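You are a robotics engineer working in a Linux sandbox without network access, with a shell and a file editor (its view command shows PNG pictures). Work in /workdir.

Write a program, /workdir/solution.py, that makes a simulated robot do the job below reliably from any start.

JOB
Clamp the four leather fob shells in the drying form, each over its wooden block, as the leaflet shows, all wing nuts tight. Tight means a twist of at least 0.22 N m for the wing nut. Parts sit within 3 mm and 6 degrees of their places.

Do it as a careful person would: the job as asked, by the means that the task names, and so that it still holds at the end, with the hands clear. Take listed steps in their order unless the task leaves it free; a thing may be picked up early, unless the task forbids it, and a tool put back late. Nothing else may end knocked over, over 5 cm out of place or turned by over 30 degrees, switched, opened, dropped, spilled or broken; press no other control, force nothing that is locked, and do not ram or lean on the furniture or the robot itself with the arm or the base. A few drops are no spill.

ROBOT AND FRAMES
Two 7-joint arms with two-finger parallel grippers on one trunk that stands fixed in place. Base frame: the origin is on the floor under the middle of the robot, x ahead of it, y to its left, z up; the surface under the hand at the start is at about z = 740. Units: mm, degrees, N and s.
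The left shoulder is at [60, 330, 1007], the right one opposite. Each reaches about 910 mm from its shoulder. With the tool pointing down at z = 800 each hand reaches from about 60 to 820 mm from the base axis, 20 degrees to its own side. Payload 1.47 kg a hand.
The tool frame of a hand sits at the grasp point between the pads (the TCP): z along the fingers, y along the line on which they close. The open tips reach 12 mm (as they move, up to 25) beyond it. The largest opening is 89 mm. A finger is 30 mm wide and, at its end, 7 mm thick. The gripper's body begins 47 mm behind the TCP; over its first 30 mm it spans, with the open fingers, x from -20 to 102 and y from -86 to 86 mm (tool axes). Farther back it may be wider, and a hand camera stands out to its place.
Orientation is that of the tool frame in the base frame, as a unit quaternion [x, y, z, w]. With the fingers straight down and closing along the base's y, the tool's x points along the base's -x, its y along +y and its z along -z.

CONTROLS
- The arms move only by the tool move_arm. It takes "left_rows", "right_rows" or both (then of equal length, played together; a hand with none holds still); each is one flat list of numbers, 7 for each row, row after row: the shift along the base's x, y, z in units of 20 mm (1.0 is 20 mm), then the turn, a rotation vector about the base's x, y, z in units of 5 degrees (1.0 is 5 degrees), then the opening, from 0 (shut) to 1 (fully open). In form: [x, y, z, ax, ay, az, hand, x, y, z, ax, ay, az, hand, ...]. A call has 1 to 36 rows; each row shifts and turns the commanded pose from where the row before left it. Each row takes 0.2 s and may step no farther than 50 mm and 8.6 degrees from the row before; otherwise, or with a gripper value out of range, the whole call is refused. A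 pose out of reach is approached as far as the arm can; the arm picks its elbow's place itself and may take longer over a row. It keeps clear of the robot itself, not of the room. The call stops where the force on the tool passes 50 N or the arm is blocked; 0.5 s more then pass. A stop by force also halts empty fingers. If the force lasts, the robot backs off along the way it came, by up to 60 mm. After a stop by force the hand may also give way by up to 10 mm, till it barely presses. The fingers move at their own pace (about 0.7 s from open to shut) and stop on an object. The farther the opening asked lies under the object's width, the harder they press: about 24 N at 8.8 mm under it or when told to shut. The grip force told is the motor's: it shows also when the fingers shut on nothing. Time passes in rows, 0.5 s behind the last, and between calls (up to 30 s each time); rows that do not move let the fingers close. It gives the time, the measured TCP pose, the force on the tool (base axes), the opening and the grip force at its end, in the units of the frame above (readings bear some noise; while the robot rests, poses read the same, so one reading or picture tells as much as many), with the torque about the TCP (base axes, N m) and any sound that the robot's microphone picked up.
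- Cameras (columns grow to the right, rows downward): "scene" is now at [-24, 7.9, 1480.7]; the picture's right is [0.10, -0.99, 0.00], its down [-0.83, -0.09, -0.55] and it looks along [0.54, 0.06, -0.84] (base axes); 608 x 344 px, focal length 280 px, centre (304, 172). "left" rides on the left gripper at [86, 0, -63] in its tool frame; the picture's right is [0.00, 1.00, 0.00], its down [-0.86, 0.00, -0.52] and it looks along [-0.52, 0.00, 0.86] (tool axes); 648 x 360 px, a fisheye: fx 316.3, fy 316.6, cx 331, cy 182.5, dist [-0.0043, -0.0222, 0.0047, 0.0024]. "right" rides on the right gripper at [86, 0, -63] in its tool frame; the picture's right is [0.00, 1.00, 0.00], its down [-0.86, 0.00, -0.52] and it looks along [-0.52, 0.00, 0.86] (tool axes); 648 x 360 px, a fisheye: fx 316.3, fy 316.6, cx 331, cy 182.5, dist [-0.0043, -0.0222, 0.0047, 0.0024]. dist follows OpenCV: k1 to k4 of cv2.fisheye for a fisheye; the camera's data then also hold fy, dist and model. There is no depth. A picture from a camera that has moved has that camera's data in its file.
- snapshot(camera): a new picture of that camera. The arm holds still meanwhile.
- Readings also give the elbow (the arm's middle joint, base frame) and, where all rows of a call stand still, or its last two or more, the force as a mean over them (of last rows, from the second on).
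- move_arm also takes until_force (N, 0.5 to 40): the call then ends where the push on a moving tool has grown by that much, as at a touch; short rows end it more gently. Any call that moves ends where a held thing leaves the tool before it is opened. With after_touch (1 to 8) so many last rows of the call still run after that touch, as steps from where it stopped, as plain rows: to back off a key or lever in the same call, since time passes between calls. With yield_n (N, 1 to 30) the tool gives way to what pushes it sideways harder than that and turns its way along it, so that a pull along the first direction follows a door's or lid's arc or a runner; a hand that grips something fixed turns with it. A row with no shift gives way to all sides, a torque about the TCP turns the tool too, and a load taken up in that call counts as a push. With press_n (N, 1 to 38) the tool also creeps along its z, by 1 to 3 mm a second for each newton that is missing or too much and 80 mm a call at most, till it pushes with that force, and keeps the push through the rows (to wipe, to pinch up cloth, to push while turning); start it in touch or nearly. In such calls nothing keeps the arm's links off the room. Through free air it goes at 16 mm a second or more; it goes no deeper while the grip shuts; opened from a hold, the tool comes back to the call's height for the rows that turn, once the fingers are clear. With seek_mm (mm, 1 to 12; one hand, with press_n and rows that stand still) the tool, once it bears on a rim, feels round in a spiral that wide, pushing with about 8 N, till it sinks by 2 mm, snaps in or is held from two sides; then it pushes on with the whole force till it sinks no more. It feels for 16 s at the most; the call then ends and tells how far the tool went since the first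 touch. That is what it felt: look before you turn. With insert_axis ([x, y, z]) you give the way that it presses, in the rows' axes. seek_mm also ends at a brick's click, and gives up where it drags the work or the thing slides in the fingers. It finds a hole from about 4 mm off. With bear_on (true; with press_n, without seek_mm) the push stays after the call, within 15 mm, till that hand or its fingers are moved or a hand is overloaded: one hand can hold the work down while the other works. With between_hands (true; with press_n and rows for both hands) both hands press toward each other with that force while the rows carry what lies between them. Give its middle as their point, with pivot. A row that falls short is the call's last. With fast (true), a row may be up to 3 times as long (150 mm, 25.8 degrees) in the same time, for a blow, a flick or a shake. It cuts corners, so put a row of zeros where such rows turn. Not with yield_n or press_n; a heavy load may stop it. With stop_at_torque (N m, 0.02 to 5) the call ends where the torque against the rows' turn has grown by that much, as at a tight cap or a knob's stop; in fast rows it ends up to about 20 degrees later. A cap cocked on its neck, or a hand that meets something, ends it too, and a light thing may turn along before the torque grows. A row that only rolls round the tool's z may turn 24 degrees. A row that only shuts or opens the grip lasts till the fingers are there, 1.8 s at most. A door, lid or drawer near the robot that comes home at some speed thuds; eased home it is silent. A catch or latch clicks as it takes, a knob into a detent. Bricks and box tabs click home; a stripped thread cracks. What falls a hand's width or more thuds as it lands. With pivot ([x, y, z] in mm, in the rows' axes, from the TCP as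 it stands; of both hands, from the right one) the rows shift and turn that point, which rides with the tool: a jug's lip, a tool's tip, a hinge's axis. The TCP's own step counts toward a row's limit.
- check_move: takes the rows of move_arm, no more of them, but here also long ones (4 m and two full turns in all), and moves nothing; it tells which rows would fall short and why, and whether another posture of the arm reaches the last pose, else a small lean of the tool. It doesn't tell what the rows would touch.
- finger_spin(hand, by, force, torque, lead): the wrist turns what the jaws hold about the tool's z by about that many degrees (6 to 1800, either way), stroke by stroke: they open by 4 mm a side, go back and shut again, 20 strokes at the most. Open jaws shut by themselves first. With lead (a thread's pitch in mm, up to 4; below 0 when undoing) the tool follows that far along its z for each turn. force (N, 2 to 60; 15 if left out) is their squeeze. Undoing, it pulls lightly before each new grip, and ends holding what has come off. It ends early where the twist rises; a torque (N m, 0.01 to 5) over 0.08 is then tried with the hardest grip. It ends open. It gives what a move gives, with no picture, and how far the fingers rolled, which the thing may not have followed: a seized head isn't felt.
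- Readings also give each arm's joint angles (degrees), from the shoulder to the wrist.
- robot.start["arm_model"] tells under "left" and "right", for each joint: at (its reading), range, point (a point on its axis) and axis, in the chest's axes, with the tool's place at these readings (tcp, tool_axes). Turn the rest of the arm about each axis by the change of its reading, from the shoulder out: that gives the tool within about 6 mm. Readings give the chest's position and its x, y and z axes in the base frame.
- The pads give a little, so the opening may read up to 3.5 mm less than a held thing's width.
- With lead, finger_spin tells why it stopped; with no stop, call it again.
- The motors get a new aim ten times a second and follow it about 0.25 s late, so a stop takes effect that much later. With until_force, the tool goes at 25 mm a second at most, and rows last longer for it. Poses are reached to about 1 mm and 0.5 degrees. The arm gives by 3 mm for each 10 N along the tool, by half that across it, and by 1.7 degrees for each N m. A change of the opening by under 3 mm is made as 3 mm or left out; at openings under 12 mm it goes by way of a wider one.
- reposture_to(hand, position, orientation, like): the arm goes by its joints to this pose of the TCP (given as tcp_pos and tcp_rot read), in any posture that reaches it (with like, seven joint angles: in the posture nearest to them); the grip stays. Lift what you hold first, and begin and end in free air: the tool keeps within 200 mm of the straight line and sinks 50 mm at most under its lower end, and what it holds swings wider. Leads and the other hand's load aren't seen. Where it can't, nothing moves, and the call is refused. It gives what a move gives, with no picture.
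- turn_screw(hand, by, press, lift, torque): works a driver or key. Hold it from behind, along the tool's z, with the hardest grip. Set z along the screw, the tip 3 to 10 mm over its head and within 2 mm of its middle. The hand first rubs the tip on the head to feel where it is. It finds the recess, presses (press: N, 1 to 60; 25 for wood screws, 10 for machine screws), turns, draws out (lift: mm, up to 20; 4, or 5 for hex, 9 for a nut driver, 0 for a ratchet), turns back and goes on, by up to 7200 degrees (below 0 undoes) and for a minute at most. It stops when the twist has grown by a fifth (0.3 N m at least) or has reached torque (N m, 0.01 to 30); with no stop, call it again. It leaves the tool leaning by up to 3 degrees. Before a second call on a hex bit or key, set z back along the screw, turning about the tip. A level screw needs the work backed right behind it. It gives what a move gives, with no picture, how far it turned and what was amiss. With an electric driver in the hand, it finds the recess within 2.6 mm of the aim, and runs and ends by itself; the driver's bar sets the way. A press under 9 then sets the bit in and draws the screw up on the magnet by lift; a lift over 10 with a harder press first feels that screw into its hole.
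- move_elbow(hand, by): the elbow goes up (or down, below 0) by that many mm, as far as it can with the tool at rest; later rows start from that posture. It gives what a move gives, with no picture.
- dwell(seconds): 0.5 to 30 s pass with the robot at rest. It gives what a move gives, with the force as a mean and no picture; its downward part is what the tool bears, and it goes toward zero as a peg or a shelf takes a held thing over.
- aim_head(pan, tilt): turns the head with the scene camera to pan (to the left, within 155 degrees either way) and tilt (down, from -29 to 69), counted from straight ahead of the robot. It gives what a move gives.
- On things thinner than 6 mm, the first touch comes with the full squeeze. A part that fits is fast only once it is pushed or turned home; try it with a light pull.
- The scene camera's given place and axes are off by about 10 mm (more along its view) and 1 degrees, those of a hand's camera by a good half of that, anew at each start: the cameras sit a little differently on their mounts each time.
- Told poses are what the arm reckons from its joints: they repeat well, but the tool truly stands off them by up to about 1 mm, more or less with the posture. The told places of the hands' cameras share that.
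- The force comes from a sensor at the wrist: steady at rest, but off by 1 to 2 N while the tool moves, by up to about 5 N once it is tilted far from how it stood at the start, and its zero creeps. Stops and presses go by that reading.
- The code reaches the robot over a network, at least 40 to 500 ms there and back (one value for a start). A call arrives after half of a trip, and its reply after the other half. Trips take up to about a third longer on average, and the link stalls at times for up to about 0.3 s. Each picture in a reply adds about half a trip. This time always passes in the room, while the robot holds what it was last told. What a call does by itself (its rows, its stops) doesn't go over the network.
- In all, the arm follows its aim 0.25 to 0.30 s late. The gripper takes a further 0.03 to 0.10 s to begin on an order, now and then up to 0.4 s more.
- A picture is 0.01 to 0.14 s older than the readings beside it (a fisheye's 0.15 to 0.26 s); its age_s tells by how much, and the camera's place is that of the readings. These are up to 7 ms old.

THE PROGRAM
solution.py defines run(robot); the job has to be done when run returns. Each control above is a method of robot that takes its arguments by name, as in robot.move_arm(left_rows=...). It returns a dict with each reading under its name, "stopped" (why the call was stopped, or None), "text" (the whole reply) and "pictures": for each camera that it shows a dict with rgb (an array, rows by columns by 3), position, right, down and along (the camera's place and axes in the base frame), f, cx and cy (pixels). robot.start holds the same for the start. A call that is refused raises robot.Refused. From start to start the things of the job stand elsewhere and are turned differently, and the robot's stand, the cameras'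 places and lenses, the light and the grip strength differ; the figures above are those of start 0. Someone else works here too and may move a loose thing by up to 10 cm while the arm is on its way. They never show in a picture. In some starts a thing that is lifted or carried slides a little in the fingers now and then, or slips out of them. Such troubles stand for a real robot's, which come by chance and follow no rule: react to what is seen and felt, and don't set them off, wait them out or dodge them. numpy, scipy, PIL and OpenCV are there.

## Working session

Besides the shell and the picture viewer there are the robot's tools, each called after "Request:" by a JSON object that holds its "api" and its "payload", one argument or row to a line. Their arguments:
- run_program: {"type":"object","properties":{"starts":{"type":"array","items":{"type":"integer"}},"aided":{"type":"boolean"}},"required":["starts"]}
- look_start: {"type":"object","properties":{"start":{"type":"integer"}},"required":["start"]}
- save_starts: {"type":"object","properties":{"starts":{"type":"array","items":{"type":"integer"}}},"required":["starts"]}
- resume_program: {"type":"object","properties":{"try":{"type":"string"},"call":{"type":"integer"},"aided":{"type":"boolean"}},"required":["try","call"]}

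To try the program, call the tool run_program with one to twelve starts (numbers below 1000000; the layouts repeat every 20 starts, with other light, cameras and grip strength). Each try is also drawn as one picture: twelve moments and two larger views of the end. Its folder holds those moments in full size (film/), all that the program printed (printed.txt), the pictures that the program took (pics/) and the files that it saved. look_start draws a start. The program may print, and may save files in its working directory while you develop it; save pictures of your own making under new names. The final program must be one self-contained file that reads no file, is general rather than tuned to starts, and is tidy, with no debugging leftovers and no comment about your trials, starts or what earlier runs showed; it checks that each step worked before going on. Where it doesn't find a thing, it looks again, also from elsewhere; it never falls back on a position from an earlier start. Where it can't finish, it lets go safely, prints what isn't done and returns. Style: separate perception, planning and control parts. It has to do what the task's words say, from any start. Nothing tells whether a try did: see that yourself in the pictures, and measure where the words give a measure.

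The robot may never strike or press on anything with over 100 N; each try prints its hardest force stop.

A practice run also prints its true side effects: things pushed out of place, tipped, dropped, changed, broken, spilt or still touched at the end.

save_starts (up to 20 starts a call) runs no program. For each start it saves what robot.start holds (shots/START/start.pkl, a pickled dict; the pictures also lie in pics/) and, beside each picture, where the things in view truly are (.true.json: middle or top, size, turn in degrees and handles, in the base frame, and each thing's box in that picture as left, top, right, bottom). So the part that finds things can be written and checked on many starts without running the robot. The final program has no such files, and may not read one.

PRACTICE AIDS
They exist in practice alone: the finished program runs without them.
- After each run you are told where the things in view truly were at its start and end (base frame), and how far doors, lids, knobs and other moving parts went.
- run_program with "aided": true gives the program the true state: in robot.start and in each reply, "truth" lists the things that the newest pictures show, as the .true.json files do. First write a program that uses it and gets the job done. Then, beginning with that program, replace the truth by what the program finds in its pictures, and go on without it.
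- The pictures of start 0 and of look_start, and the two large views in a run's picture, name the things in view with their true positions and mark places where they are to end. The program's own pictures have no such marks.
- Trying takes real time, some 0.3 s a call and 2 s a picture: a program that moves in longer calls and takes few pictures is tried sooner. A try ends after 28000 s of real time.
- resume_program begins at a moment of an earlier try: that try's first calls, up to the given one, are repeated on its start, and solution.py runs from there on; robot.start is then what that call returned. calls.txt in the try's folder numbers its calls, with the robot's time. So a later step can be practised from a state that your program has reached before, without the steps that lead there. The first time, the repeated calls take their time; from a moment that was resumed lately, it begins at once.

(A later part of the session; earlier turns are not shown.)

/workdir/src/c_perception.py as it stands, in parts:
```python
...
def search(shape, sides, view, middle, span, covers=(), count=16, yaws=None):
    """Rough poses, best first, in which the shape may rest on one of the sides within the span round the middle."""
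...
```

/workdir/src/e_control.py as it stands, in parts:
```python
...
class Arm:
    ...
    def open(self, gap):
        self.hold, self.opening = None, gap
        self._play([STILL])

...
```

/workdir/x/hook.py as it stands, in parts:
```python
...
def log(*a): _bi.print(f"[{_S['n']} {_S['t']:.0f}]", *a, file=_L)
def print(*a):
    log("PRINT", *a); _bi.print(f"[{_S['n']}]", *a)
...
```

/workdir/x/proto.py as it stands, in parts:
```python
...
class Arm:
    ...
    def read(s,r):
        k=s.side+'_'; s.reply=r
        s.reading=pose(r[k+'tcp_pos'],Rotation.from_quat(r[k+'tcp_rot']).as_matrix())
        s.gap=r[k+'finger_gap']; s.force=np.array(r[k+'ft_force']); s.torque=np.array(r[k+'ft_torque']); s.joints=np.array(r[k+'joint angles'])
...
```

Request:
{"api": "run_program", "payload": {
  "starts": [112,113,114,115,116,117,118,119,120,122,125,131],
  "aided": true
}}

```text
start 112: the program ran to its end; ended at 1622 s after 917 calls; force stops 0; side effects: none; picture: runs/015_start112/film.png
truly, at the start (base frame, mm): drying form base middle [515.0, -102.0, 762.0], turned -96.0 degrees; oval form block middle [394.0, 91.0, 750.0], turned -174.0 degrees; square form block middle [539.0, 296.0, 753.0], turned 62.0 degrees; square form block middle [470.0, 91.0, 751.0], turned -147.0 degrees; oval form block middle [598.0, 183.0, 750.0], turned -50.0 degrees; oval leather shell middle [466.0, 275.0, 755.0], turned 90.0 degrees; square leather shell middle [706.0, 278.0, 749.0], turned -60.0 degrees; square leather shell middle [393.0, 275.0, 755.0], turned -90.0 degrees; oval leather shell middle [288.0, 302.0, 755.0], turned 123.0 degrees; clamp frame middle [345.0, -80.0, 759.0], turned -90.0 degrees; brass washer middle [334.0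, -340.0, 756.0], turned 90.0 degrees; brass washer middle [398.0, -340.0, 756.0], turned 90.0 degrees; brass washer middle [462.0, -340.0, 756.0], turned 90.0 degrees; brass washer middle [526.0, -340.0, 756.0], turned 90.0 degrees; wing nut middle [602.0, -420.0, 748.0], turned 8.0 degrees; wing nut middle [398.0, -410.0, 757.0], turned 82.0 degrees
truly, at the end (base frame, mm): drying form base middle [512.0, -103.0, 762.0], turned -96.0 degrees; oval leather shell middle [474.0, -145.0, 764.0], turned -96.0 degrees; square leather shell middle [482.0, -56.0, 764.0], turned -96.0 degrees; square leather shell middle [541.0, -152.0, 764.0], turned -96.0 degrees; oval leather shell middle [550.0, -63.0, 764.0], turned 84.0 degrees; clamp frame middle [512.0, -103.0, 778.0], turned -96.0 degrees; brass washer middle [568.0, 0.0, 771.0], turned 131.0 degrees; brass washer middle [457.0, -206.0, 770.0], turned 125.0 degrees; brass washer middle [479.0, 9.0, 771.0], turned 118.0 degrees; brass washer middle [546.0, -214.0, 770.0], turned 100.0 degrees; wing nut middle [568.0, 0.0, 784.0], turned 16.0 degrees; wing nut middle [478.0, 9.0, 784.0], turned 97.0 degrees; wing nut middle [546.0, -215.0, 783.0], turned 15.0 degrees; wing nut middle [456.0, -206.0, 783.0], turned -89.0 degrees; wing nut board middle [430.0, -380.0, 748.0], turned -90.0 degrees; fob shell board middle [430.0, 220.0, 743.0], turned -90.0 degrees
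[584] Trying again, as the wing nut slipped out of the fingers.
[916] The shells are clamped and all wing nuts are tight.

start 113: the program ran to its end; ended at 1637 s after 914 calls; force stops 0; side effects: none; picture: runs/015_start113/film.png
truly, at the start (base frame, mm): drying form base middle [478.0, 56.0, 762.0], turned -95.0 degrees; oval form block middle [418.0, 237.0, 747.0], turned -179.0 degrees; square form block middle [411.0, 549.0, 747.0], turned -46.0 degrees; square form block middle [346.0, 292.0, 753.0], turned 161.0 degrees; oval form block middle [535.0, 271.0, 752.0], turned -169.0 degrees; oval leather shell middle [416.0, 425.0, 755.0], turned 90.0 degrees; square leather shell middle [591.0, 409.0, 749.0], turned -89.0 degrees; square leather shell middle [343.0, 425.0, 755.0], turned -90.0 degrees; oval leather shell middle [237.0, 444.0, 755.0], turned -32.0 degrees; clamp frame middle [295.0, 103.0, 759.0], turned -89.0 degrees; brass washer middle [284.0, -190.0, 756.0], turned 90.0 degrees; brass washer middle [348.0, -190.0, 756.0], turned 90.0 degrees; brass washer middle [412.0, -190.0, 756.0], turned 90.0 degrees; brass washer middle [476.0, -190.0, 756.0], turned 90.0 degrees; wing nut middle [462.0, -297.0, 754.0], turned 80.0 degrees; wing nut middle [348.0, -260.0, 757.0], turned 82.0 degrees
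truly, at the end (base frame, mm): drying form base middle [475.0, 55.0, 762.0], turned -96.0 degrees; oval leather shell middle [436.0, 15.0, 764.0], turned -95.0 degrees; square leather shell middle [505.0, 8.0, 764.0], turned -97.0 degrees; square leather shell middle [446.0, 103.0, 764.0], turned -96.0 degrees; oval leather shell middle [513.0, 97.0, 764.0], turned 85.0 degrees; clamp frame middle [475.0, 56.0, 778.0], turned -96.0 degrees; brass washer middle [531.0, 158.0, 771.0], turned 100.0 degrees; brass washer middle [419.0, -47.0, 770.0], turned 113.0 degrees; brass washer middle [442.0, 168.0, 771.0], turned 126.0 degrees; brass washer middle [509.0, -57.0, 770.0], turned 100.0 degrees; wing nut middle [419.0, -47.0, 783.0], turned -62.0 degrees; wing nut middle [441.0, 167.0, 784.0], turned 86.0 degrees; wing nut middle [508.0, -57.0, 783.0], turned 12.0 degrees; wing nut middle [531.0, 158.0, 784.0], turned 58.0 degrees; fob shell board middle [380.0, 370.0, 743.0], turned -89.0 degrees; wing nut board middle [380.0, -231.0, 748.0], turned -90.0 degrees
[913] The shells are clamped and all wing nuts are tight.

start 114: the program ran to its end; ended at 1713 s after 1052 calls; force stops 1, the hardest at 65 N; side effects: none; picture: runs/015_start114/film.png
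truly, at the start (base frame, mm): drying form base middle [613.0, 92.0, 762.0], turned -91.0 degrees; oval form block middle [481.0, 322.0, 753.0], turned 143.0 degrees; square form block middle [499.0, 589.0, 747.0], turned 133.0 degrees; square form block middle [570.0, 348.0, 753.0], turned -87.0 degrees; oval form block middle [670.0, 312.0, 753.0], turned 142.0 degrees; oval leather shell middle [568.0, 463.0, 755.0], turned 91.0 degrees; square leather shell middle [694.0, 434.0, 753.0], turned -135.0 degrees; square leather shell middle [495.0, 462.0, 755.0], turned -89.0 degrees; oval leather shell middle [407.0, 526.0, 754.0], turned -62.0 degrees; clamp frame middle [421.0, 93.0, 759.0], turned -89.0 degrees; brass washer middle [435.0, -140.0, 756.0], turned 89.0 degrees; brass washer middle [499.0, -141.0, 756.0], turned 89.0 degrees; brass washer middle [563.0, -142.0, 756.0], turned 89.0 degrees; brass washer middle [627.0, -143.0, 756.0], turned 89.0 degrees; wing nut middle [429.0, -313.0, 748.0], turned 138.0 degrees; wing nut middle [497.0, -211.0, 757.0], turned 81.0 degrees
truly, at the end (base frame, mm): drying form base middle [610.0, 93.0, 762.0], turned -92.0 degrees; oval leather shell middle [575.0, 49.0, 764.0], turned -92.0 degrees; square leather shell middle [643.0, 47.0, 764.0], turned 88.0 degrees; square leather shell middle [578.0, 139.0, 764.0], turned -92.0 degrees; oval leather shell middle [646.0, 136.0, 764.0], turned 88.0 degrees; clamp frame middle [610.0, 93.0, 778.0], turned -92.0 degrees; brass washer middle [562.0, -13.0, 770.0], turned 102.0 degrees; brass washer middle [652.0, -17.0, 770.0], turned 103.0 degrees; brass washer middle [660.0, 199.0, 771.0], turned 137.0 degrees; wing nut middle [659.0, 199.0, 784.0], turned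 42.0 degrees; wing nut middle [569.0, 202.0, 784.0], turned 73.0 degrees; wing nut middle [651.0, -17.0, 783.0], turned 6.0 degrees; wing nut middle [561.0, -14.0, 783.0], turned 31.0 degrees; wing nut board middle [530.0, -181.0, 748.0], turned -91.0 degrees; fob shell board middle [533.0, 408.0, 743.0], turned -89.0 degrees; yellow duster middle [741.0, 634.0, 750.0], its own corners [[882.0, 557.0, 741.0], [816.0, 742.0, 741.0], [637.0, 736.0, 743.0], [631.0, 560.0, 741.0]], 58% lying open
[408] Trying again, as the left arm fell short.
[424] Trying again, as the left arm fell short.
[454] Trying again, as the left arm fell short.
[476] Trying again, as the left arm fell short.
[1051] The shells are clamped and all wing nuts are tight.

start 115: the program ran to its end; ended at 1506 s after 884 calls; force stops 0; side effects: none; picture: runs/015_start115/film.png
truly, at the start (base frame, mm): drying form base middle [543.0, -29.0, 762.0], turned -97.0 degrees; oval form block middle [393.0, 210.0, 753.0], turned 84.0 degrees; square form block middle [270.0, 187.0, 751.0], turned 87.0 degrees; square form block middle [389.0, 121.0, 747.0], turned 13.0 degrees; oval form block middle [428.0, 454.0, 747.0], turned 57.0 degrees; oval leather shell middle [466.0, 325.0, 755.0], turned 90.0 degrees; square leather shell middle [597.0, 298.0, 753.0], turned 18.0 degrees; square leather shell middle [393.0, 325.0, 755.0], turned -90.0 degrees; oval leather shell middle [276.0, 350.0, 754.0], turned -174.0 degrees; clamp frame middle [358.0, -49.0, 759.0], turned -93.0 degrees; brass washer middle [334.0, -290.0, 756.0], turned 90.0 degrees; brass washer middle [398.0, -290.0, 756.0], turned 90.0 degrees; brass washer middle [462.0, -290.0, 756.0], turned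 90.0 degrees; brass washer middle [526.0, -290.0, 756.0], turned 90.0 degrees; wing nut middle [590.0, -218.0, 748.0], turned -11.0 degrees; wing nut middle [398.0, -360.0, 757.0], turned 82.0 degrees
truly, at the end (base frame, mm): drying form base middle [541.0, -30.0, 762.0], turned -97.0 degrees; oval leather shell middle [503.0, -71.0, 764.0], turned -97.0 degrees; square leather shell middle [570.0, -79.0, 764.0], turned -97.0 degrees; square leather shell middle [513.0, 19.0, 764.0], turned -98.0 degrees; oval leather shell middle [580.0, 11.0, 764.0], turned 83.0 degrees; clamp frame middle [542.0, -30.0, 778.0], turned -97.0 degrees; brass washer middle [484.0, -132.0, 770.0], turned 98.0 degrees; brass washer middle [509.0, 82.0, 771.0], turned 130.0 degrees; brass washer middle [573.0, -143.0, 770.0], turned 123.0 degrees; brass washer middle [599.0, 72.0, 771.0], turned 115.0 degrees; wing nut middle [483.0, -132.0, 783.0], turned -27.0 degrees; wing nut middle [509.0, 82.0, 784.0], turned 120.0 degrees; wing nut middle [573.0, -143.0, 783.0], turned 17.0 degrees; wing nut middle [598.0, 72.0, 784.0], turned 63.0 degrees; fob shell board middle [430.0, 270.0, 743.0], turned -90.0 degrees; wing nut board middle [430.0, -331.0, 748.0], turned -90.0 degrees
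[882] The shells are clamped and all wing nuts are tight.

start 116: the program ran to its end; ended at 1489 s after 896 calls; force stops 0; side effects: none; picture: runs/015_start116/film.png
truly, at the start (base frame, mm): drying form base middle [522.0, 77.0, 762.0], turned -92.0 degrees; oval form block middle [412.0, 258.0, 753.0], turned 100.0 degrees; square form block middle [274.0, 267.0, 752.0], turned -75.0 degrees; square form block middle [467.0, 310.0, 753.0], turned -88.0 degrees; oval form block middle [550.0, 258.0, 753.0], turned 45.0 degrees; oval leather shell middle [467.0, 425.0, 755.0], turned 90.0 degrees; square leather shell middle [557.0, 359.0, 755.0], turned 21.0 degrees; square leather shell middle [394.0, 425.0, 755.0], turned -90.0 degrees; oval leather shell middle [272.0, 409.0, 754.0], turned 153.0 degrees; clamp frame middle [327.0, 82.0, 759.0], turned -86.0 degrees; brass washer middle [334.0, -190.0, 756.0], turned 90.0 degrees; brass washer middle [398.0, -190.0, 756.0], turned 90.0 degrees; brass washer middle [462.0, -190.0, 756.0], turned 90.0 degrees; brass washer middle [526.0, -190.0, 756.0], turned 90.0 degrees; wing nut middle [338.0, -83.0, 748.0], turned 17.0 degrees; wing nut middle [398.0, -260.0, 757.0], turned 82.0 degrees
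truly, at the end (base frame, mm): drying form base middle [519.0, 78.0, 762.0], turned -92.0 degrees; oval leather shell middle [484.0, 34.0, 764.0], turned -92.0 degrees; square leather shell middle [551.0, 32.0, 764.0], turned -92.0 degrees; square leather shell middle [487.0, 124.0, 764.0], turned -92.0 degrees; oval leather shell middle [555.0, 122.0, 764.0], turned 88.0 degrees; clamp frame middle [519.0, 77.0, 778.0], turned -93.0 degrees; brass washer middle [569.0, 184.0, 771.0], turned 131.0 degrees; brass washer middle [470.0, -28.0, 770.0], turned 107.0 degrees; brass washer middle [479.0, 188.0, 771.0], turned 128.0 degrees; brass washer middle [560.0, -31.0, 770.0], turned 91.0 degrees; wing nut middle [559.0, -32.0, 783.0], turned 14.0 degrees; wing nut middle [469.0, -28.0, 783.0], turned 3.0 degrees; wing nut middle [479.0, 188.0, 784.0], turned 116.0 degrees; wing nut middle [568.0, 184.0, 784.0], turned 50.0 degrees; fob shell board middle [430.0, 370.0, 743.0], turned -90.0 degrees; wing nut board middle [430.0, -230.0, 748.0], turned -90.0 degrees
[895] The shells are clamped and all wing nuts are tight.

start 117: the program ran to its end; ended at 1495 s after 971 calls; force stops 0; side effects: none; picture: runs/015_start117/film.png
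truly, at the start (base frame, mm): drying form base middle [533.0, 81.0, 762.0], turned -89.0 degrees; oval form block middle [394.0, 310.0, 753.0], turned 84.0 degrees; square form block middle [292.0, 238.0, 751.0], turned -44.0 degrees; square form block middle [467.0, 310.0, 753.0], turned -88.0 degrees; oval form block middle [273.0, 321.0, 752.0], turned 154.0 degrees; oval leather shell middle [467.0, 425.0, 755.0], turned 90.0 degrees; square leather shell middle [540.0, 425.0, 755.0], turned -90.0 degrees; square leather shell middle [394.0, 425.0, 755.0], turned -90.0 degrees; oval leather shell middle [285.0, 456.0, 755.0], turned 176.0 degrees; clamp frame middle [327.0, 59.0, 759.0], turned -94.0 degrees; brass washer middle [334.0, -190.0, 756.0], turned 90.0 degrees; brass washer middle [398.0, -190.0, 756.0], turned 90.0 degrees; brass washer middle [462.0, -190.0, 756.0], turned 90.0 degrees; brass washer middle [526.0, -190.0, 756.0], turned 90.0 degrees; wing nut middle [450.0, -430.0, 748.0], turned 170.0 degrees; wing nut middle [398.0, -260.0, 757.0], turned 82.0 degrees
truly, at the end (base frame, mm): drying form base middle [530.0, 81.0, 762.0], turned -89.0 degrees; oval leather shell middle [497.0, 35.0, 764.0], turned -90.0 degrees; square leather shell middle [565.0, 36.0, 764.0], turned -90.0 degrees; square leather shell middle [496.0, 126.0, 764.0], turned -89.0 degrees; oval leather shell middle [564.0, 126.0, 764.0], turned 92.0 degrees; clamp frame middle [531.0, 81.0, 778.0], turned -89.0 degrees; brass washer middle [487.0, -28.0, 770.0], turned 105.0 degrees; brass washer middle [483.0, 188.0, 771.0], turned 120.0 degrees; brass washer middle [577.0, -26.0, 770.0], turned 105.0 degrees; brass washer middle [574.0, 190.0, 771.0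], turned 135.0 degrees; wing nut middle [573.0, 190.0, 784.0], turned 9.0 degrees; wing nut middle [487.0, -28.0, 783.0], turned 5.0 degrees; wing nut middle [483.0, 188.0, 784.0], turned 91.0 degrees; wing nut middle [577.0, -26.0, 783.0], turned -74.0 degrees; fob shell board middle [430.0, 370.0, 743.0], turned -90.0 degrees; wing nut board middle [430.0, -230.0, 748.0], turned -90.0 degrees
[61] Trying again, as the oval block slipped out of the fingers.
[545] Trying again, as the fingers closed to 0 mm, not 38 mm.
[970] The shells are clamped and all wing nuts are tight.

start 118: the program ran to its end; ended at 1812 s after 891 calls; force stops 0; side effects: none; picture: runs/015_start118/film.png
truly, at the start (base frame, mm): drying form base middle [536.0, -4.0, 762.0], turned -88.0 degrees; oval form block middle [432.0, 185.0, 750.0], turned -156.0 degrees; square form block middle [326.0, 164.0, 747.0], turned 10.0 degrees; square form block middle [466.0, 260.0, 753.0], turned -88.0 degrees; oval form block middle [663.0, 361.0, 747.0], turned -2.0 degrees; oval leather shell middle [466.0, 375.0, 755.0], turned 90.0 degrees; square leather shell middle [593.0, 268.0, 753.0], turned 91.0 degrees; square leather shell middle [393.0, 375.0, 755.0], turned -90.0 degrees; oval leather shell middle [271.0, 337.0, 753.0], turned 15.0 degrees; clamp frame middle [353.0, -8.0, 759.0], turned -86.0 degrees; brass washer middle [332.0, -256.0, 756.0], turned 97.0 degrees; brass washer middle [395.0, -249.0, 756.0], turned 97.0 degrees; brass washer middle [459.0, -241.0, 756.0], turned 97.0 degrees; brass washer middle [522.0, -234.0, 756.0], turned 97.0 degrees; wing nut middle [577.0, -383.0, 748.0], turned -161.0 degrees; wing nut middle [403.0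, -318.0, 757.0], turned 89.0 degrees
truly, at the end (base frame, mm): drying form base middle [533.0, -5.0, 762.0], turned -88.0 degrees; oval leather shell middle [501.0, -52.0, 764.0], turned -87.0 degrees; square leather shell middle [570.0, -49.0, 764.0], turned 93.0 degrees; square leather shell middle [498.0, 38.0, 764.0], turned -87.0 degrees; oval leather shell middle [566.0, 41.0, 764.0], turned 93.0 degrees; clamp frame middle [534.0, -5.0, 778.0], turned -88.0 degrees; brass washer middle [574.0, 105.0, 771.0], turned 133.0 degrees; brass washer middle [493.0, -114.0, 770.0], turned 115.0 degrees; brass washer middle [484.0, 101.0, 771.0], turned 136.0 degrees; brass washer middle [583.0, -111.0, 770.0], turned 118.0 degrees; wing nut middle [573.0, 105.0, 784.0], turned 172.0 degrees; wing nut middle [493.0, -115.0, 783.0], turned 13.0 degrees; wing nut middle [484.0, 101.0, 784.0], turned 111.0 degrees; wing nut middle [583.0, -111.0, 783.0], turned 26.0 degrees; wing nut board middle [431.0, -284.0, 748.0], turned -83.0 degrees; fob shell board middle [430.0, 320.0, 743.0], turned -90.0 degrees
[890] The shells are clamped and all wing nuts are tight.

start 119: the program ran to its end; ended at 1548 s after 879 calls; force stops 0; side effects: none; picture: runs/015_start119/film.png
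truly, at the start (base frame, mm): drying form base middle [587.0, 67.0, 762.0], turned -89.0 degrees; oval form block middle [438.0, 258.0, 753.0], turned -175.0 degrees; square form block middle [396.0, 534.0, 747.0], turned -41.0 degrees; square form block middle [517.0, 240.0, 751.0], turned 36.0 degrees; oval form block middle [692.0, 415.0, 747.0], turned 40.0 degrees; oval leather shell middle [516.0, 425.0, 755.0], turned 90.0 degrees; square leather shell middle [589.0, 425.0, 755.0], turned -90.0 degrees; square leather shell middle [443.0, 425.0, 755.0], turned -90.0 degrees; oval leather shell middle [332.0, 396.0, 755.0], turned -122.0 degrees; clamp frame middle [415.0, 51.0, 759.0], turned -93.0 degrees; brass washer middle [384.0, -190.0, 756.0], turned 90.0 degrees; brass washer middle [448.0, -190.0, 756.0], turned 90.0 degrees; brass washer middle [512.0, -190.0, 756.0], turned 90.0 degrees; brass washer middle [576.0, -190.0, 756.0], turned 90.0 degrees; wing nut middle [415.0, -113.0, 748.0], turned 163.0 degrees; wing nut middle [448.0, -260.0, 757.0], turned 82.0 degrees
truly, at the end (base frame, mm): drying form base middle [585.0, 68.0, 762.0], turned -90.0 degrees; oval leather shell middle [551.0, 23.0, 764.0], turned -90.0 degrees; square leather shell middle [620.0, 23.0, 764.0], turned -90.0 degrees; square leather shell middle [552.0, 112.0, 764.0], turned -90.0 degrees; oval leather shell middle [619.0, 112.0, 764.0], turned 90.0 degrees; clamp frame middle [585.0, 67.0, 778.0], turned -90.0 degrees; brass washer middle [541.0, -40.0, 770.0], turned 109.0 degrees; brass washer middle [630.0, 176.0, 771.0], turned 139.0 degrees; brass washer middle [541.0, 176.0, 771.0], turned 117.0 degrees; brass washer middle [631.0, -40.0, 770.0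], turned 106.0 degrees; wing nut middle [630.0, -40.0, 783.0], turned 46.0 degrees; wing nut middle [540.0, -40.0, 783.0], turned -16.0 degrees; wing nut middle [540.0, 176.0, 784.0], turned 90.0 degrees; wing nut middle [630.0, 176.0, 784.0], turned 114.0 degrees; fob shell board middle [480.0, 370.0, 743.0], turned -90.0 degrees; wing nut board middle [475.0, -229.0, 748.0], turned -90.0 degrees
[877] The shells are clamped and all wing nuts are tight.

start 120: the program ran to its end; ended at 1592 s after 946 calls; force stops 0; side effects: none; picture: runs/015_start120/film.png
truly, at the start (base frame, mm): drying form base middle [544.0, -43.0, 762.0], turned -95.0 degrees; oval form block middle [400.0, 147.0, 751.0], turned 6.0 degrees; square form block middle [275.0, 201.0, 752.0], turned 122.0 degrees; square form block middle [466.0, 210.0, 753.0], turned -88.0 degrees; oval form block middle [531.0, 177.0, 753.0], turned -36.0 degrees; oval leather shell middle [466.0, 325.0, 755.0], turned 90.0 degrees; square leather shell middle [722.0, 248.0, 749.0], turned 117.0 degrees; square leather shell middle [393.0, 325.0, 755.0], turned -90.0 degrees; oval leather shell middle [325.0, 430.0, 749.0], turned -92.0 degrees; clamp frame middle [330.0, -26.0, 759.0], turned -97.0 degrees; brass washer middle [334.0, -290.0, 756.0], turned 90.0 degrees; brass washer middle [398.0, -290.0, 756.0], turned 90.0 degrees; brass washer middle [462.0, -290.0, 756.0], turned 90.0 degrees; brass washer middle [526.0, -290.0, 756.0], turned 90.0 degrees; wing nut middle [415.0, -462.0, 748.0], turned 164.0 degrees; wing nut middle [398.0, -360.0, 757.0], turned 82.0 degrees
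truly, at the end (base frame, mm): drying form base middle [542.0, -44.0, 762.0], turned -94.0 degrees; oval leather shell middle [505.0, -87.0, 764.0], turned -95.0 degrees; square leather shell middle [573.0, -92.0, 764.0], turned 86.0 degrees; square leather shell middle [512.0, 4.0, 764.0], turned -94.0 degrees; oval leather shell middle [579.0, -2.0, 764.0], turned 86.0 degrees; clamp frame middle [543.0, -44.0, 778.0], turned -94.0 degrees; brass washer middle [490.0, -148.0, 770.0], turned 119.0 degrees; brass washer middle [505.0, 67.0, 771.0], turned 121.0 degrees; brass washer middle [580.0, -154.0, 770.0], turned 100.0 degrees; brass washer middle [594.0, 60.0, 771.0], turned 125.0 degrees; wing nut middle [594.0, 61.0, 784.0], turned 35.0 degrees; wing nut middle [504.0, 67.0, 784.0], turned 94.0 degrees; wing nut middle [579.0, -155.0, 783.0], turned -46.0 degrees; wing nut middle [489.0, -148.0, 783.0], turned -57.0 degrees; fob shell board middle [430.0, 270.0, 743.0], turned -90.0 degrees; wing nut board middle [435.0, -331.0, 748.0], turned -91.0 degrees
[338] Trying again, as the fingers closed to 20 mm, not 38 mm.
[353] Trying again, as the wing nut slipped out of the fingers.
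[944] The shells are clamped and all wing nuts are tight.

start 122: the program ran to its end; ended at 1475 s after 909 calls; force stops 0; side effects: none; picture: runs/015_start122/film.png
truly, at the start (base frame, mm): drying form base middle [476.0, 31.0, 762.0], turned -84.0 degrees; oval form block middle [398.0, 295.0, 753.0], turned 99.0 degrees; square form block middle [233.0, 320.0, 753.0], turned -124.0 degrees; square form block middle [332.0, 242.0, 751.0], turned 169.0 degrees; oval form block middle [488.0, 246.0, 752.0], turned 114.0 degrees; oval leather shell middle [416.0, 425.0, 755.0], turned 90.0 degrees; square leather shell middle [514.0, 446.0, 755.0], turned 95.0 degrees; square leather shell middle [343.0, 425.0, 755.0], turned -90.0 degrees; oval leather shell middle [270.0, 425.0, 755.0], turned -90.0 degrees; clamp frame middle [288.0, 44.0, 759.0], turned -83.0 degrees; brass washer middle [284.0, -190.0, 756.0], turned 90.0 degrees; brass washer middle [348.0, -190.0, 756.0], turned 90.0 degrees; brass washer middle [412.0, -190.0, 756.0], turned 90.0 degrees; brass washer middle [476.0, -190.0, 756.0], turned 90.0 degrees; wing nut middle [488.0, -271.0, 754.0], turned 75.0 degrees; wing nut middle [348.0, -260.0, 757.0], turned 82.0 degrees
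truly, at the end (base frame, mm): drying form base middle [473.0, 30.0, 762.0], turned -84.0 degrees; oval leather shell middle [443.0, -18.0, 764.0], turned -84.0 degrees; square leather shell middle [511.0, -12.0, 764.0], turned 95.0 degrees; square leather shell middle [435.0, 71.0, 764.0], turned -84.0 degrees; oval leather shell middle [503.0, 78.0, 764.0], turned 95.0 degrees; clamp frame middle [474.0, 30.0, 778.0], turned -84.0 degrees; brass washer middle [507.0, 142.0, 771.0], turned 85.0 degrees; brass washer middle [439.0, -82.0, 770.0], turned 130.0 degrees; brass washer middle [418.0, 133.0, 771.0], turned 104.0 degrees; brass washer middle [529.0, -73.0, 770.0], turned 164.0 degrees; wing nut middle [507.0, 141.0, 784.0], turned 57.0 degrees; wing nut middle [418.0, 133.0, 784.0], turned 82.0 degrees; wing nut middle [528.0, -73.0, 783.0], turned 26.0 degrees; wing nut middle [439.0, -82.0, 783.0], turned 109.0 degrees; fob shell board middle [380.0, 370.0, 743.0], turned -90.0 degrees; wing nut board middle [380.0, -230.0, 748.0], turned -90.0 degrees
[908] The shells are clamped and all wing nuts are tight.

start 125: the program ran to its end; ended at 605 s after 324 calls; force stops 0; side effects: form shell2 is still touched; picture: runs/015_start125/film.png
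truly, at the start (base frame, mm): drying form base middle [679.0, -20.0, 762.0], turned -97.0 degrees; oval form block middle [551.0, 196.0, 753.0], turned 34.0 degrees; square form block middle [452.0, 142.0, 751.0], turned 143.0 degrees; square form block middle [634.0, 181.0, 753.0], turned -149.0 degrees; oval form block middle [721.0, 226.0, 753.0], turned 34.0 degrees; oval leather shell middle [617.0, 325.0, 755.0], turned 90.0 degrees; square leather shell middle [728.0, 322.0, 755.0], turned -76.0 degrees; square leather shell middle [544.0, 325.0, 755.0], turned -90.0 degrees; oval leather shell middle [428.0, 339.0, 754.0], turned 35.0 degrees; clamp frame middle [488.0, -33.0, 759.0], turned -94.0 degrees; brass washer middle [484.0, -290.0, 756.0], turned 90.0 degrees; brass washer middle [548.0, -290.0, 756.0], turned 90.0 degrees; brass washer middle [612.0, -290.0, 756.0], turned 90.0 degrees; brass washer middle [676.0, -290.0, 756.0], turned 90.0 degrees; wing nut middle [438.0, -371.0, 747.0], turned -55.0 degrees; wing nut middle [548.0, -360.0, 757.0], turned 82.0 degrees
truly, at the end (base frame, mm): drying form base middle [653.0, -17.0, 762.0], turned -97.0 degrees; square form block middle [625.0, 32.0, 763.0], turned 85.0 degrees; oval leather shell middle [614.0, -59.0, 765.0], turned -98.0 degrees; square leather shell middle [682.0, -65.0, 765.0], turned -97.0 degrees; square leather shell middle [622.0, 14.0, 818.0], turned -97.0 degrees; oval leather shell middle [692.0, 22.0, 765.0], turned 84.0 degrees; clamp frame middle [454.0, -104.0, 759.0], turned -93.0 degrees; brass washer middle [484.0, -290.0, 756.0], turned 90.0 degrees; brass washer middle [548.0, -290.0, 756.0], turned 90.0 degrees; brass washer middle [612.0, -290.0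, 756.0], turned 90.0 degrees; brass washer middle [676.0, -290.0, 756.0], turned 90.0 degrees; wing nut middle [438.0, -371.0, 747.0], turned -55.0 degrees; wing nut middle [548.0, -360.0, 757.0], turned 82.0 degrees; wing nut middle [612.0, -360.0, 757.0], turned 94.0 degrees; wing nut middle [669.0, -211.0, 748.0], turned 42.0 degrees; fob shell board middle [580.0, 270.0, 743.0], turned -90.0 degrees
[258] Trying again, as the square shell does not go into its place.
[299] Trying again, as the square shell does not go into its place.
[323] Trying again, as the square shell does not go into its place.
[324] Stopping, as there is no room to put the square shell down.
[324] The hands may not be clear, as there is no room to put the square shell down.
[324] Not done: 1 of 4 shells not fitted.
[324] Not done: 1 of 1 frame not fitted.
[324] Not done: 4 of 4 washers not fitted.
[324] Not done: 4 of 4 wing nuts not fitted.
[324] Not done: 4 of 4 wing nuts not tightened.

start 131: the program ran to its end; ended at 1780 s after 888 calls; force stops 0; side effects: none; picture: runs/015_start131/film.png
truly, at the start (base frame, mm): drying form base middle [471.0, 45.0, 762.0], turned -94.0 degrees; oval form block middle [345.0, 283.0, 753.0], turned 179.0 degrees; square form block middle [259.0, 333.0, 753.0], turned -82.0 degrees; square form block middle [414.0, 296.0, 753.0], turned -91.0 degrees; oval form block middle [674.0, 378.0, 747.0], turned -69.0 degrees; oval leather shell middle [420.0, 411.0, 755.0], turned 87.0 degrees; square leather shell middle [540.0, 319.0, 753.0], turned 175.0 degrees; square leather shell middle [347.0, 414.0, 755.0], turned -93.0 degrees; oval leather shell middle [246.0, 490.0, 753.0], turned 106.0 degrees; clamp frame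 middle [298.0, 84.0, 759.0], turned -88.0 degrees; brass washer middle [284.0, -190.0, 756.0], turned 90.0 degrees; brass washer middle [348.0, -190.0, 756.0], turned 90.0 degrees; brass washer middle [412.0, -190.0, 756.0], turned 90.0 degrees; brass washer middle [476.0, -190.0, 756.0], turned 90.0 degrees; wing nut middle [272.0, -92.0, 748.0], turned 0.0 degrees; wing nut middle [348.0, -260.0, 757.0], turned 82.0 degrees
truly, at the end (base frame, mm): drying form base middle [468.0, 44.0, 762.0], turned -95.0 degrees; oval leather shell middle [431.0, 2.0, 764.0], turned -94.0 degrees; square leather shell middle [498.0, -3.0, 764.0], turned 86.0 degrees; square leather shell middle [438.0, 92.0, 764.0], turned -95.0 degrees; oval leather shell middle [506.0, 86.0, 764.0], turned 85.0 degrees; clamp frame middle [469.0, 45.0, 778.0], turned -95.0 degrees; brass washer middle [522.0, 148.0, 771.0], turned 89.0 degrees; brass washer middle [415.0, -60.0, 770.0], turned 98.0 degrees; brass washer middle [432.0, 156.0, 771.0], turned 125.0 degrees; brass washer middle [505.0, -67.0, 770.0], turned 87.0 degrees; wing nut middle [504.0, -67.0, 783.0], turned 43.0 degrees; wing nut middle [521.0, 149.0, 784.0], turned 83.0 degrees; wing nut middle [414.0, -60.0, 783.0], turned 4.0 degrees; wing nut middle [432.0, 156.0, 784.0], turned 80.0 degrees; fob shell board middle [381.0, 358.0, 743.0], turned -93.0 degrees; wing nut board middle [382.0, -224.0, 748.0], turned -90.0 degrees
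[886] The shells are clamped and all wing nuts are tight.
```

```bash
cd /workdir/runs; python3 - <<'E'
import re,glob
for s in (112,113,114,117,118,122,131):
    L=open(f'015_start{s}/log.txt').read().split('\n')
    i0=[i for i,l in enumerate(L) if '== tighten' in l][0]
    print('-----',s, L[-2])
    row=''
    for i,l in enumerate(L[i0:],i0):
        if '== wring' in l:
            if row: print(row)
            m=re.search(r'\[(\d+) (\d+)\] == wring wing nut \[(.*?)\]',l); row=f"{m[1]} [{m[3].replace(' ','').replace('.',' ')}]:"
        if not row: continue
        m=re.search(r"move_arm . 1 .*gap (\S+) F \[(.*?)\] T \[.*, (\S+)\] q",l)
        if m and float(m[1])<20: row+=f" (g{m[1]} T{m[3]})"
        m=re.search(r"\] strain (\S+) -> (\S+) gap (\S+)",l)
        if m: row+=f" {-float(m[1]):.0f}:{m[2]}"
        m=re.search(r"\] wrung (\S+) .* yaw (\S+)",l)
        if m: row+=f" ={m[1]} y{float(m[2])%180:.0f}"
        if 'SETBACK' in l: row+=' !!'+l.split('SETBACK in ')[1][:40]
    print(row)
E
```

```text
----- 112 [917 1622] END real 6801.8070702552795
746 [108 45 ]: (g3.8 T0.04) 5:0.15 16:0.24 7:0.22 9:0.32 (g16.0 T-0.02) =37 y122
758 [-108 -45 ]: (g3.8 T0.02) 5:0.10 20:0.20 11:0.21 10:0.31 3:0.24 7:0.26 6:0.39 (g16.0 T-0.01) =62 y55
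773 [108 -45 ]: (g3.8 T0.01) 5:0.03 20:0.05 20:0.14 17:0.34 (g16.0 T-0.01) =62 y15
785 [-108 45 ]: (g3.8 T-0.01) 5:0.02 20:0.13 16:0.20 10:0.35 (g16.0 T-0.02) =51 y137
799 [108 45 ]: (g3.8 T0.08) 5:0.34 (g16.0 T-0.01) =5 y118
808 [-108 -45 ]: (g3.8 T-0.02) 5:0.12 18:0.35 (g16.0 T-0.01) =23 y32
819 [108 -45 ]: (g3.8 T0.23) 5:0.52 (g16.0 T-0.01) =5 y11
828 [-108 45 ]: (g3.8 T0.1) 5:0.28 4:0.32 (g16.0 T-0.01) =9 y129
838 [108 45 ]: (g3.8 T0.07) 5:0.43 (g16.0 T0.0) =5 y114
847 [-108 -45 ]: (g3.8 T0.02) 5:0.25 8:0.31 3:0.45 (g16.0 T0.01) =16 y17
859 [108 -45 ]: (g4.5 T0.26) 5:0.68 (g16.0 T0.0) =5 y7
868 [-108 45 ]: (g3.8 T0.12) 5:0.27 6:0.32 3:0.36 (g16.0 T0.0) =13 y116
879 [108 45 ]: (g3.8 T0.19) 5:0.54 (g16.0 T0.0) =5 y110
888 [-108 -45 ]: (g3.8 T0.18) 5:0.37 (g16.0 T0.0) =5 y13
898 [108 -45 ]: (g3.8 T0.3) 5:0.76 (g16.6 T0.0) =5 y4
907 [-108 45 ]: (g3.8 T0.14) 5:0.37 (g16.0 T0.0) =5 y112
----- 113 [914 1636] END real 6434.913631439209
774 [108 45 ]: (g4.0 T-0.05) 5:0.17 16:0.25 9:0.32 3:0.39 (g16.0 T0.01) =33 y114
786 [-108 -45 ]: (g4.0 T0.0) 5:0.09 20:0.15 18:0.23 11:0.32 (g4.0 T0.12) 3:0.23 11:0.26 8:0.29 6:0.29 6:0.44 (g16.0 T0.01) =87 y21
807 [108 -45 ]: (g4.0 T0.01) 5:0.05 20:0.11 20:0.15 18:0.43 (g16.0 T0.01) =63 y40
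820 [-108 45 ]: (g4.0 T-0.01) 5:0.02 20:0.01 20:0.14 18:0.33 3:0.37 (g16.0 T0.01) =66 y170
834 [108 45 ]: (g4.0 T0.15) 5:0.44 (g16.0 T0.01) =5 y111
843 [-108 -45 ]: (g4.0 T0.1) 5:0.31 4:0.33 3:0.30 4:0.39 (g16.0 T0.01) =16 y6
856 [108 -45 ]: (g4.0 T0.11) 5:0.56 (g16.0 T0.02) =5 y36
865 [-108 45 ]: (g4.0 T0.07) 5:0.30 4:0.30 4:0.39 (g16.0 T0.02) =14 y157
876 [108 45 ]: (g4.0 T0.09) 5:0.53 (g16.0 T0.01) =5 y107
885 [-108 -45 ]: (g4.0 T0.13) 5:0.38 (g16.0 T0.02) =5 y2
895 [108 -45 ]: (g4.3 T0.29) 5:0.74 (g16.7 T0.01) =5 y32
904 [-108 45 ]: (g4.0 T0.05) 5:0.35 (g16.0 T0.01) =5 y153
----- 114 [1052 1712] END real 6135.202273130417
868 [108 45 ]: (g4.0 T-0.1) 5:0.10 19:0.18 12:0.40 (g15.9 T-0.02) =36 y106
880 [-108 -45 ]: (g4.0 T0.02) 5:0.07 20:0.11 20:0.22 10:0.27 6:0.26 6:0.26 6:0.30 3:0.29 4:0.38 (g15.9 T-0.01) =80 y34
898 [108 -45 ]: (g4.0 T-0.02) 5:0.05 20:0.13 18:0.21 (g4.0 T0.02) 11:0.29 4:0.40 (g15.9 T0.0) =58 y130
916 [-108 45 ]: (g4.0 T-0.01) 5:0.00 20:0.04 20:0.18 14:0.32 3:0.29 4:0.28 4:0.34 (g15.9 T0.0) =70 y169
931 [108 45 ]: (g4.0 T0.31) 5:0.45 (g15.9 T0.0) =5 y102
941 [-108 -45 ]: (g4.0 T0.03) 5:0.11 19:0.26 6:0.35 (g15.9 T-0.01) =30 y5
952 [108 -45 ]: (g4.0 T0.17) 5:0.58 (g15.9 T0.0) =5 y126
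962 [-108 45 ]: (g4.0 T0.11) 5:0.29 4:0.21 11:0.30 3:0.32 3:0.43 (g15.9 T-0.01) =26 y145
975 [108 45 ]: (g4.0 T0.15) 5:0.64 (g15.9 T0.0) =5 y99
984 [-108 -45 ]: (g4.0 T0.05) 5:0.20 12:0.44 (g15.9 T0.0) =17 y169
995 [108 -45 ]: (g4.4 T0.39) 5:0.74 (g16.8 T0.0) =5 y122
1005 [-108 45 ]: (g4.0 T0.06) 5:0.29 3:0.46 (g15.9 T0.01) =8 y138
1015 [108 45 ]: (g4.4 T0.41) 5:0.74 (g16.8 T0.0) =5 y95
1024 [-108 -45 ]: (g4.0 T0.15) 5:0.33 (g15.9 T0.0) =5 y165
1033 [108 -45 ]: (g5.2 T0.69) 5:0.82 (g16.8 T0.0) =5 y118
1042 [-108 45 ]: (g4.0 T0.21) 5:0.41 (g15.9 T0.0) =5 y133
----- 117 [971 1494] END real 5679.26797580719
829 [108 45 ]: (g4.0 T0.02) 5:0.16 17:0.20 14:0.36 (g16.0 T0.0) =36 y24
840 [-108 -45 ]: (g4.0 T-0.02) 5:0.12 19:0.18 14:0.23 9:0.29 4:0.25 7:0.30 3:0.35 (g16.0 T0.0) =61 y40
856 [108 -45 ]: (g4.0 T-0.01) 5:0.04 20:0.10 (g4.0 T0.1) 20:0.16 16:0.42 (g16.0 T0.01) =60 y97
872 [-108 45 ]: (g4.0 T0.03) 5:0.04 20:0.12 20:0.31 3:0.32 3:0.38 (g16.0 T0.01) =51 y128
885 [108 45 ]: (g4.0 T0.19) 5:0.34 3:0.43 (g16.0 T0.02) =8 y17
896 [-108 -45 ]: (g4.0 T0.06) 5:0.17 16:0.32 3:0.27 7:0.32 3:0.39 (g16.0 T0.02) =35 y7
909 [108 -45 ]: (g4.0 T0.0) 5:0.59 (g16.0 T0.01) =5 y94
919 [-108 45 ]: (g4.0 T0.06) 5:0.23 11:0.32 3:0.29 6:0.33 3:0.42 (g16.0 T0.02) =27 y102
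932 [108 45 ]: (g4.0 T0.14) 5:0.55 (g16.0 T0.01) =5 y13
941 [-108 -45 ]: (g4.0 T0.07) 5:0.31 3:0.38 (g16.0 T0.01) =8 y179
951 [108 -45 ]: (g4.0 T0.22) 5:0.69 (g16.8 T0.02) =5 y90
961 [-108 45 ]: (g4.0 T0.14) 5:0.38 (g16.0 T0.01) =5 y97
----- 118 [891 1811] END real 6720.337347507477
750 [108 45 ]: (g4.0 T-0.06) 5:0.12 18:0.19 12:0.27 4:0.32 (g16.1 T-0.01) =40 y120
763 [-108 -45 ]: (g4.0 T-0.05) 5:0.14 16:0.25 6:0.27 4:0.25 6:0.22 9:0.28 4:0.32 (g16.1 T-0.01) =51 y64
778 [108 -45 ]: (g4.0 T-0.01) 5:0.03 20:0.07 20:0.22 9:0.33 (g16.1 T-0.01) =54 y106
791 [-108 45 ]: (g4.0 T-0.03) 5:0.05 20:0.14 17:0.25 7:0.32 3:0.33 (g16.1 T-0.01) =53 y112
804 [108 45 ]: (g4.0 T0.13) 5:0.34 (g16.1 T0.0) =5 y116
813 [-108 -45 ]: (g4.0 T0.01) 5:0.11 20:0.16 (g4.0 T0.16) 16:0.33 (g16.1 T0.0) =40 y25
828 [108 -45 ]: (g4.0 T0.02) 5:0.53 (g16.1 T-0.01) =5 y102
838 [-108 45 ]: (g4.0 T-0.01) 5:0.17 14:0.26 6:0.26 6:0.38 (g16.1 T-0.01) =30 y83
850 [108 45 ]: (g4.0 T0.14) 5:0.47 (g16.1 T-0.01) =5 y112
859 [-108 -45 ]: (g4.0 T0.16) 5:0.31 3:0.37 (g16.1 T-0.01) =8 y18
871 [108 -45 ]: (g4.0 T0.12) 5:0.67 (g16.1 T-0.01) =5 y98
881 [-108 45 ]: (g4.0 T0.18) 5:0.40 (g16.1 T-0.01) =5 y79
----- 122 [909 1474] END real 5888.636338710785
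769 [108 45 ]: (g4.1 T0.04) 5:0.16 14:0.27 4:0.28 4:0.38 (g15.9 T-0.01) =28 y116
781 [-108 -45 ]: (g4.1 T0.0) 5:0.09 20:0.13 17:0.14 16:0.31 (g4.1 T0.07) 3:0.16 14:0.28 4:0.33 (g15.9 T-0.02) =80 y24
800 [108 -45 ]: (g4.1 T0.0) 5:0.03 20:0.10 20:0.31 (g4.1 T0.06) 3:0.31 3:0.35 (g15.9 T-0.02) =51 y17
818 [-108 45 ]: (g4.1 T-0.05) 5:0.00 20:-0.03 20:0.13 16:0.18 12:0.37 (g15.9 T-0.02) =73 y161
831 [108 45 ]: (g4.1 T0.14) 5:0.40 (g15.9 T-0.02) =5 y112
840 [-108 -45 ]: (g4.1 T0.0) 5:0.17 13:0.12 17:0.45 (g15.9 T-0.01) =35 y170
852 [108 -45 ]: (g4.1 T0.14) 5:0.56 (g15.9 T-0.01) =5 y13
861 [-108 45 ]: (g4.1 T0.02) 5:0.26 6:0.25 6:0.34 (g15.9 T-0.01) =17 y145
872 [108 45 ]: (g4.1 T0.18) 5:0.56 (g16.7 T-0.02) =5 y108
881 [-108 -45 ]: (g4.1 T0.13) 5:0.36 (g15.9 T-0.03) =5 y166
890 [108 -45 ]: (g4.3 T0.49) 5:0.65 (g18.1 T-0.01) =5 y9
899 [-108 45 ]: (g4.1 T0.08) 5:0.36 (g15.9 T-0.02) =5 y141
----- 131 [888 1780] END real 7055.820599317551
745 [108 45 ]: (g4.1 T-0.03) 5:0.17 16:0.26 8:0.33 3:0.34 3:0.38 (g15.9 T0.01) =36 y145
758 [-108 -45 ]: (g4.1 T0.02) 5:0.13 20:0.17 17:0.19 16:0.21 (g4.1 T0.15) 14:0.39 (g15.9 T0.02) =71 y30
775 [108 -45 ]: (g4.1 T0.05) 5:0.04 20:0.11 20:0.25 9:0.34 3:0.40 (g15.9 T0.01) =57 y104
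788 [-108 45 ]: (g4.1 T0.02) 5:0.02 20:0.05 20:0.07 (g4.1 T0.0) 20:0.31 4:0.34 3:0.43 (g15.9 T0.01) =72 y15
806 [108 45 ]: (g4.1 T0.06) 5:0.38 (g15.9 T0.02) =5 y141
815 [-108 -45 ]: (g4.1 T0.02) 5:0.13 20:0.40 (g15.9 T0.01) =25 y5
826 [108 -45 ]: (g4.1 T0.17) 5:0.60 (g15.9 T0.02) =5 y100
836 [-108 45 ]: (g4.1 T0.03) 5:0.29 6:0.30 4:0.46 (g15.9 T0.01) =15 y1
848 [108 45 ]: (g4.1 T0.23) 5:0.53 (g15.9 T0.01) =5 y137
857 [-108 -45 ]: (g4.1 T0.11) 5:0.28 6:0.39 (g15.9 T0.01) =11 y174
867 [108 -45 ]: (g4.1 T0.29) 5:0.69 (g15.9 T0.02) =5 y96
876 [-108 45 ]: (g4.1 T0.09) 5:0.36 (g15.9 T0.01) =5 y177
```

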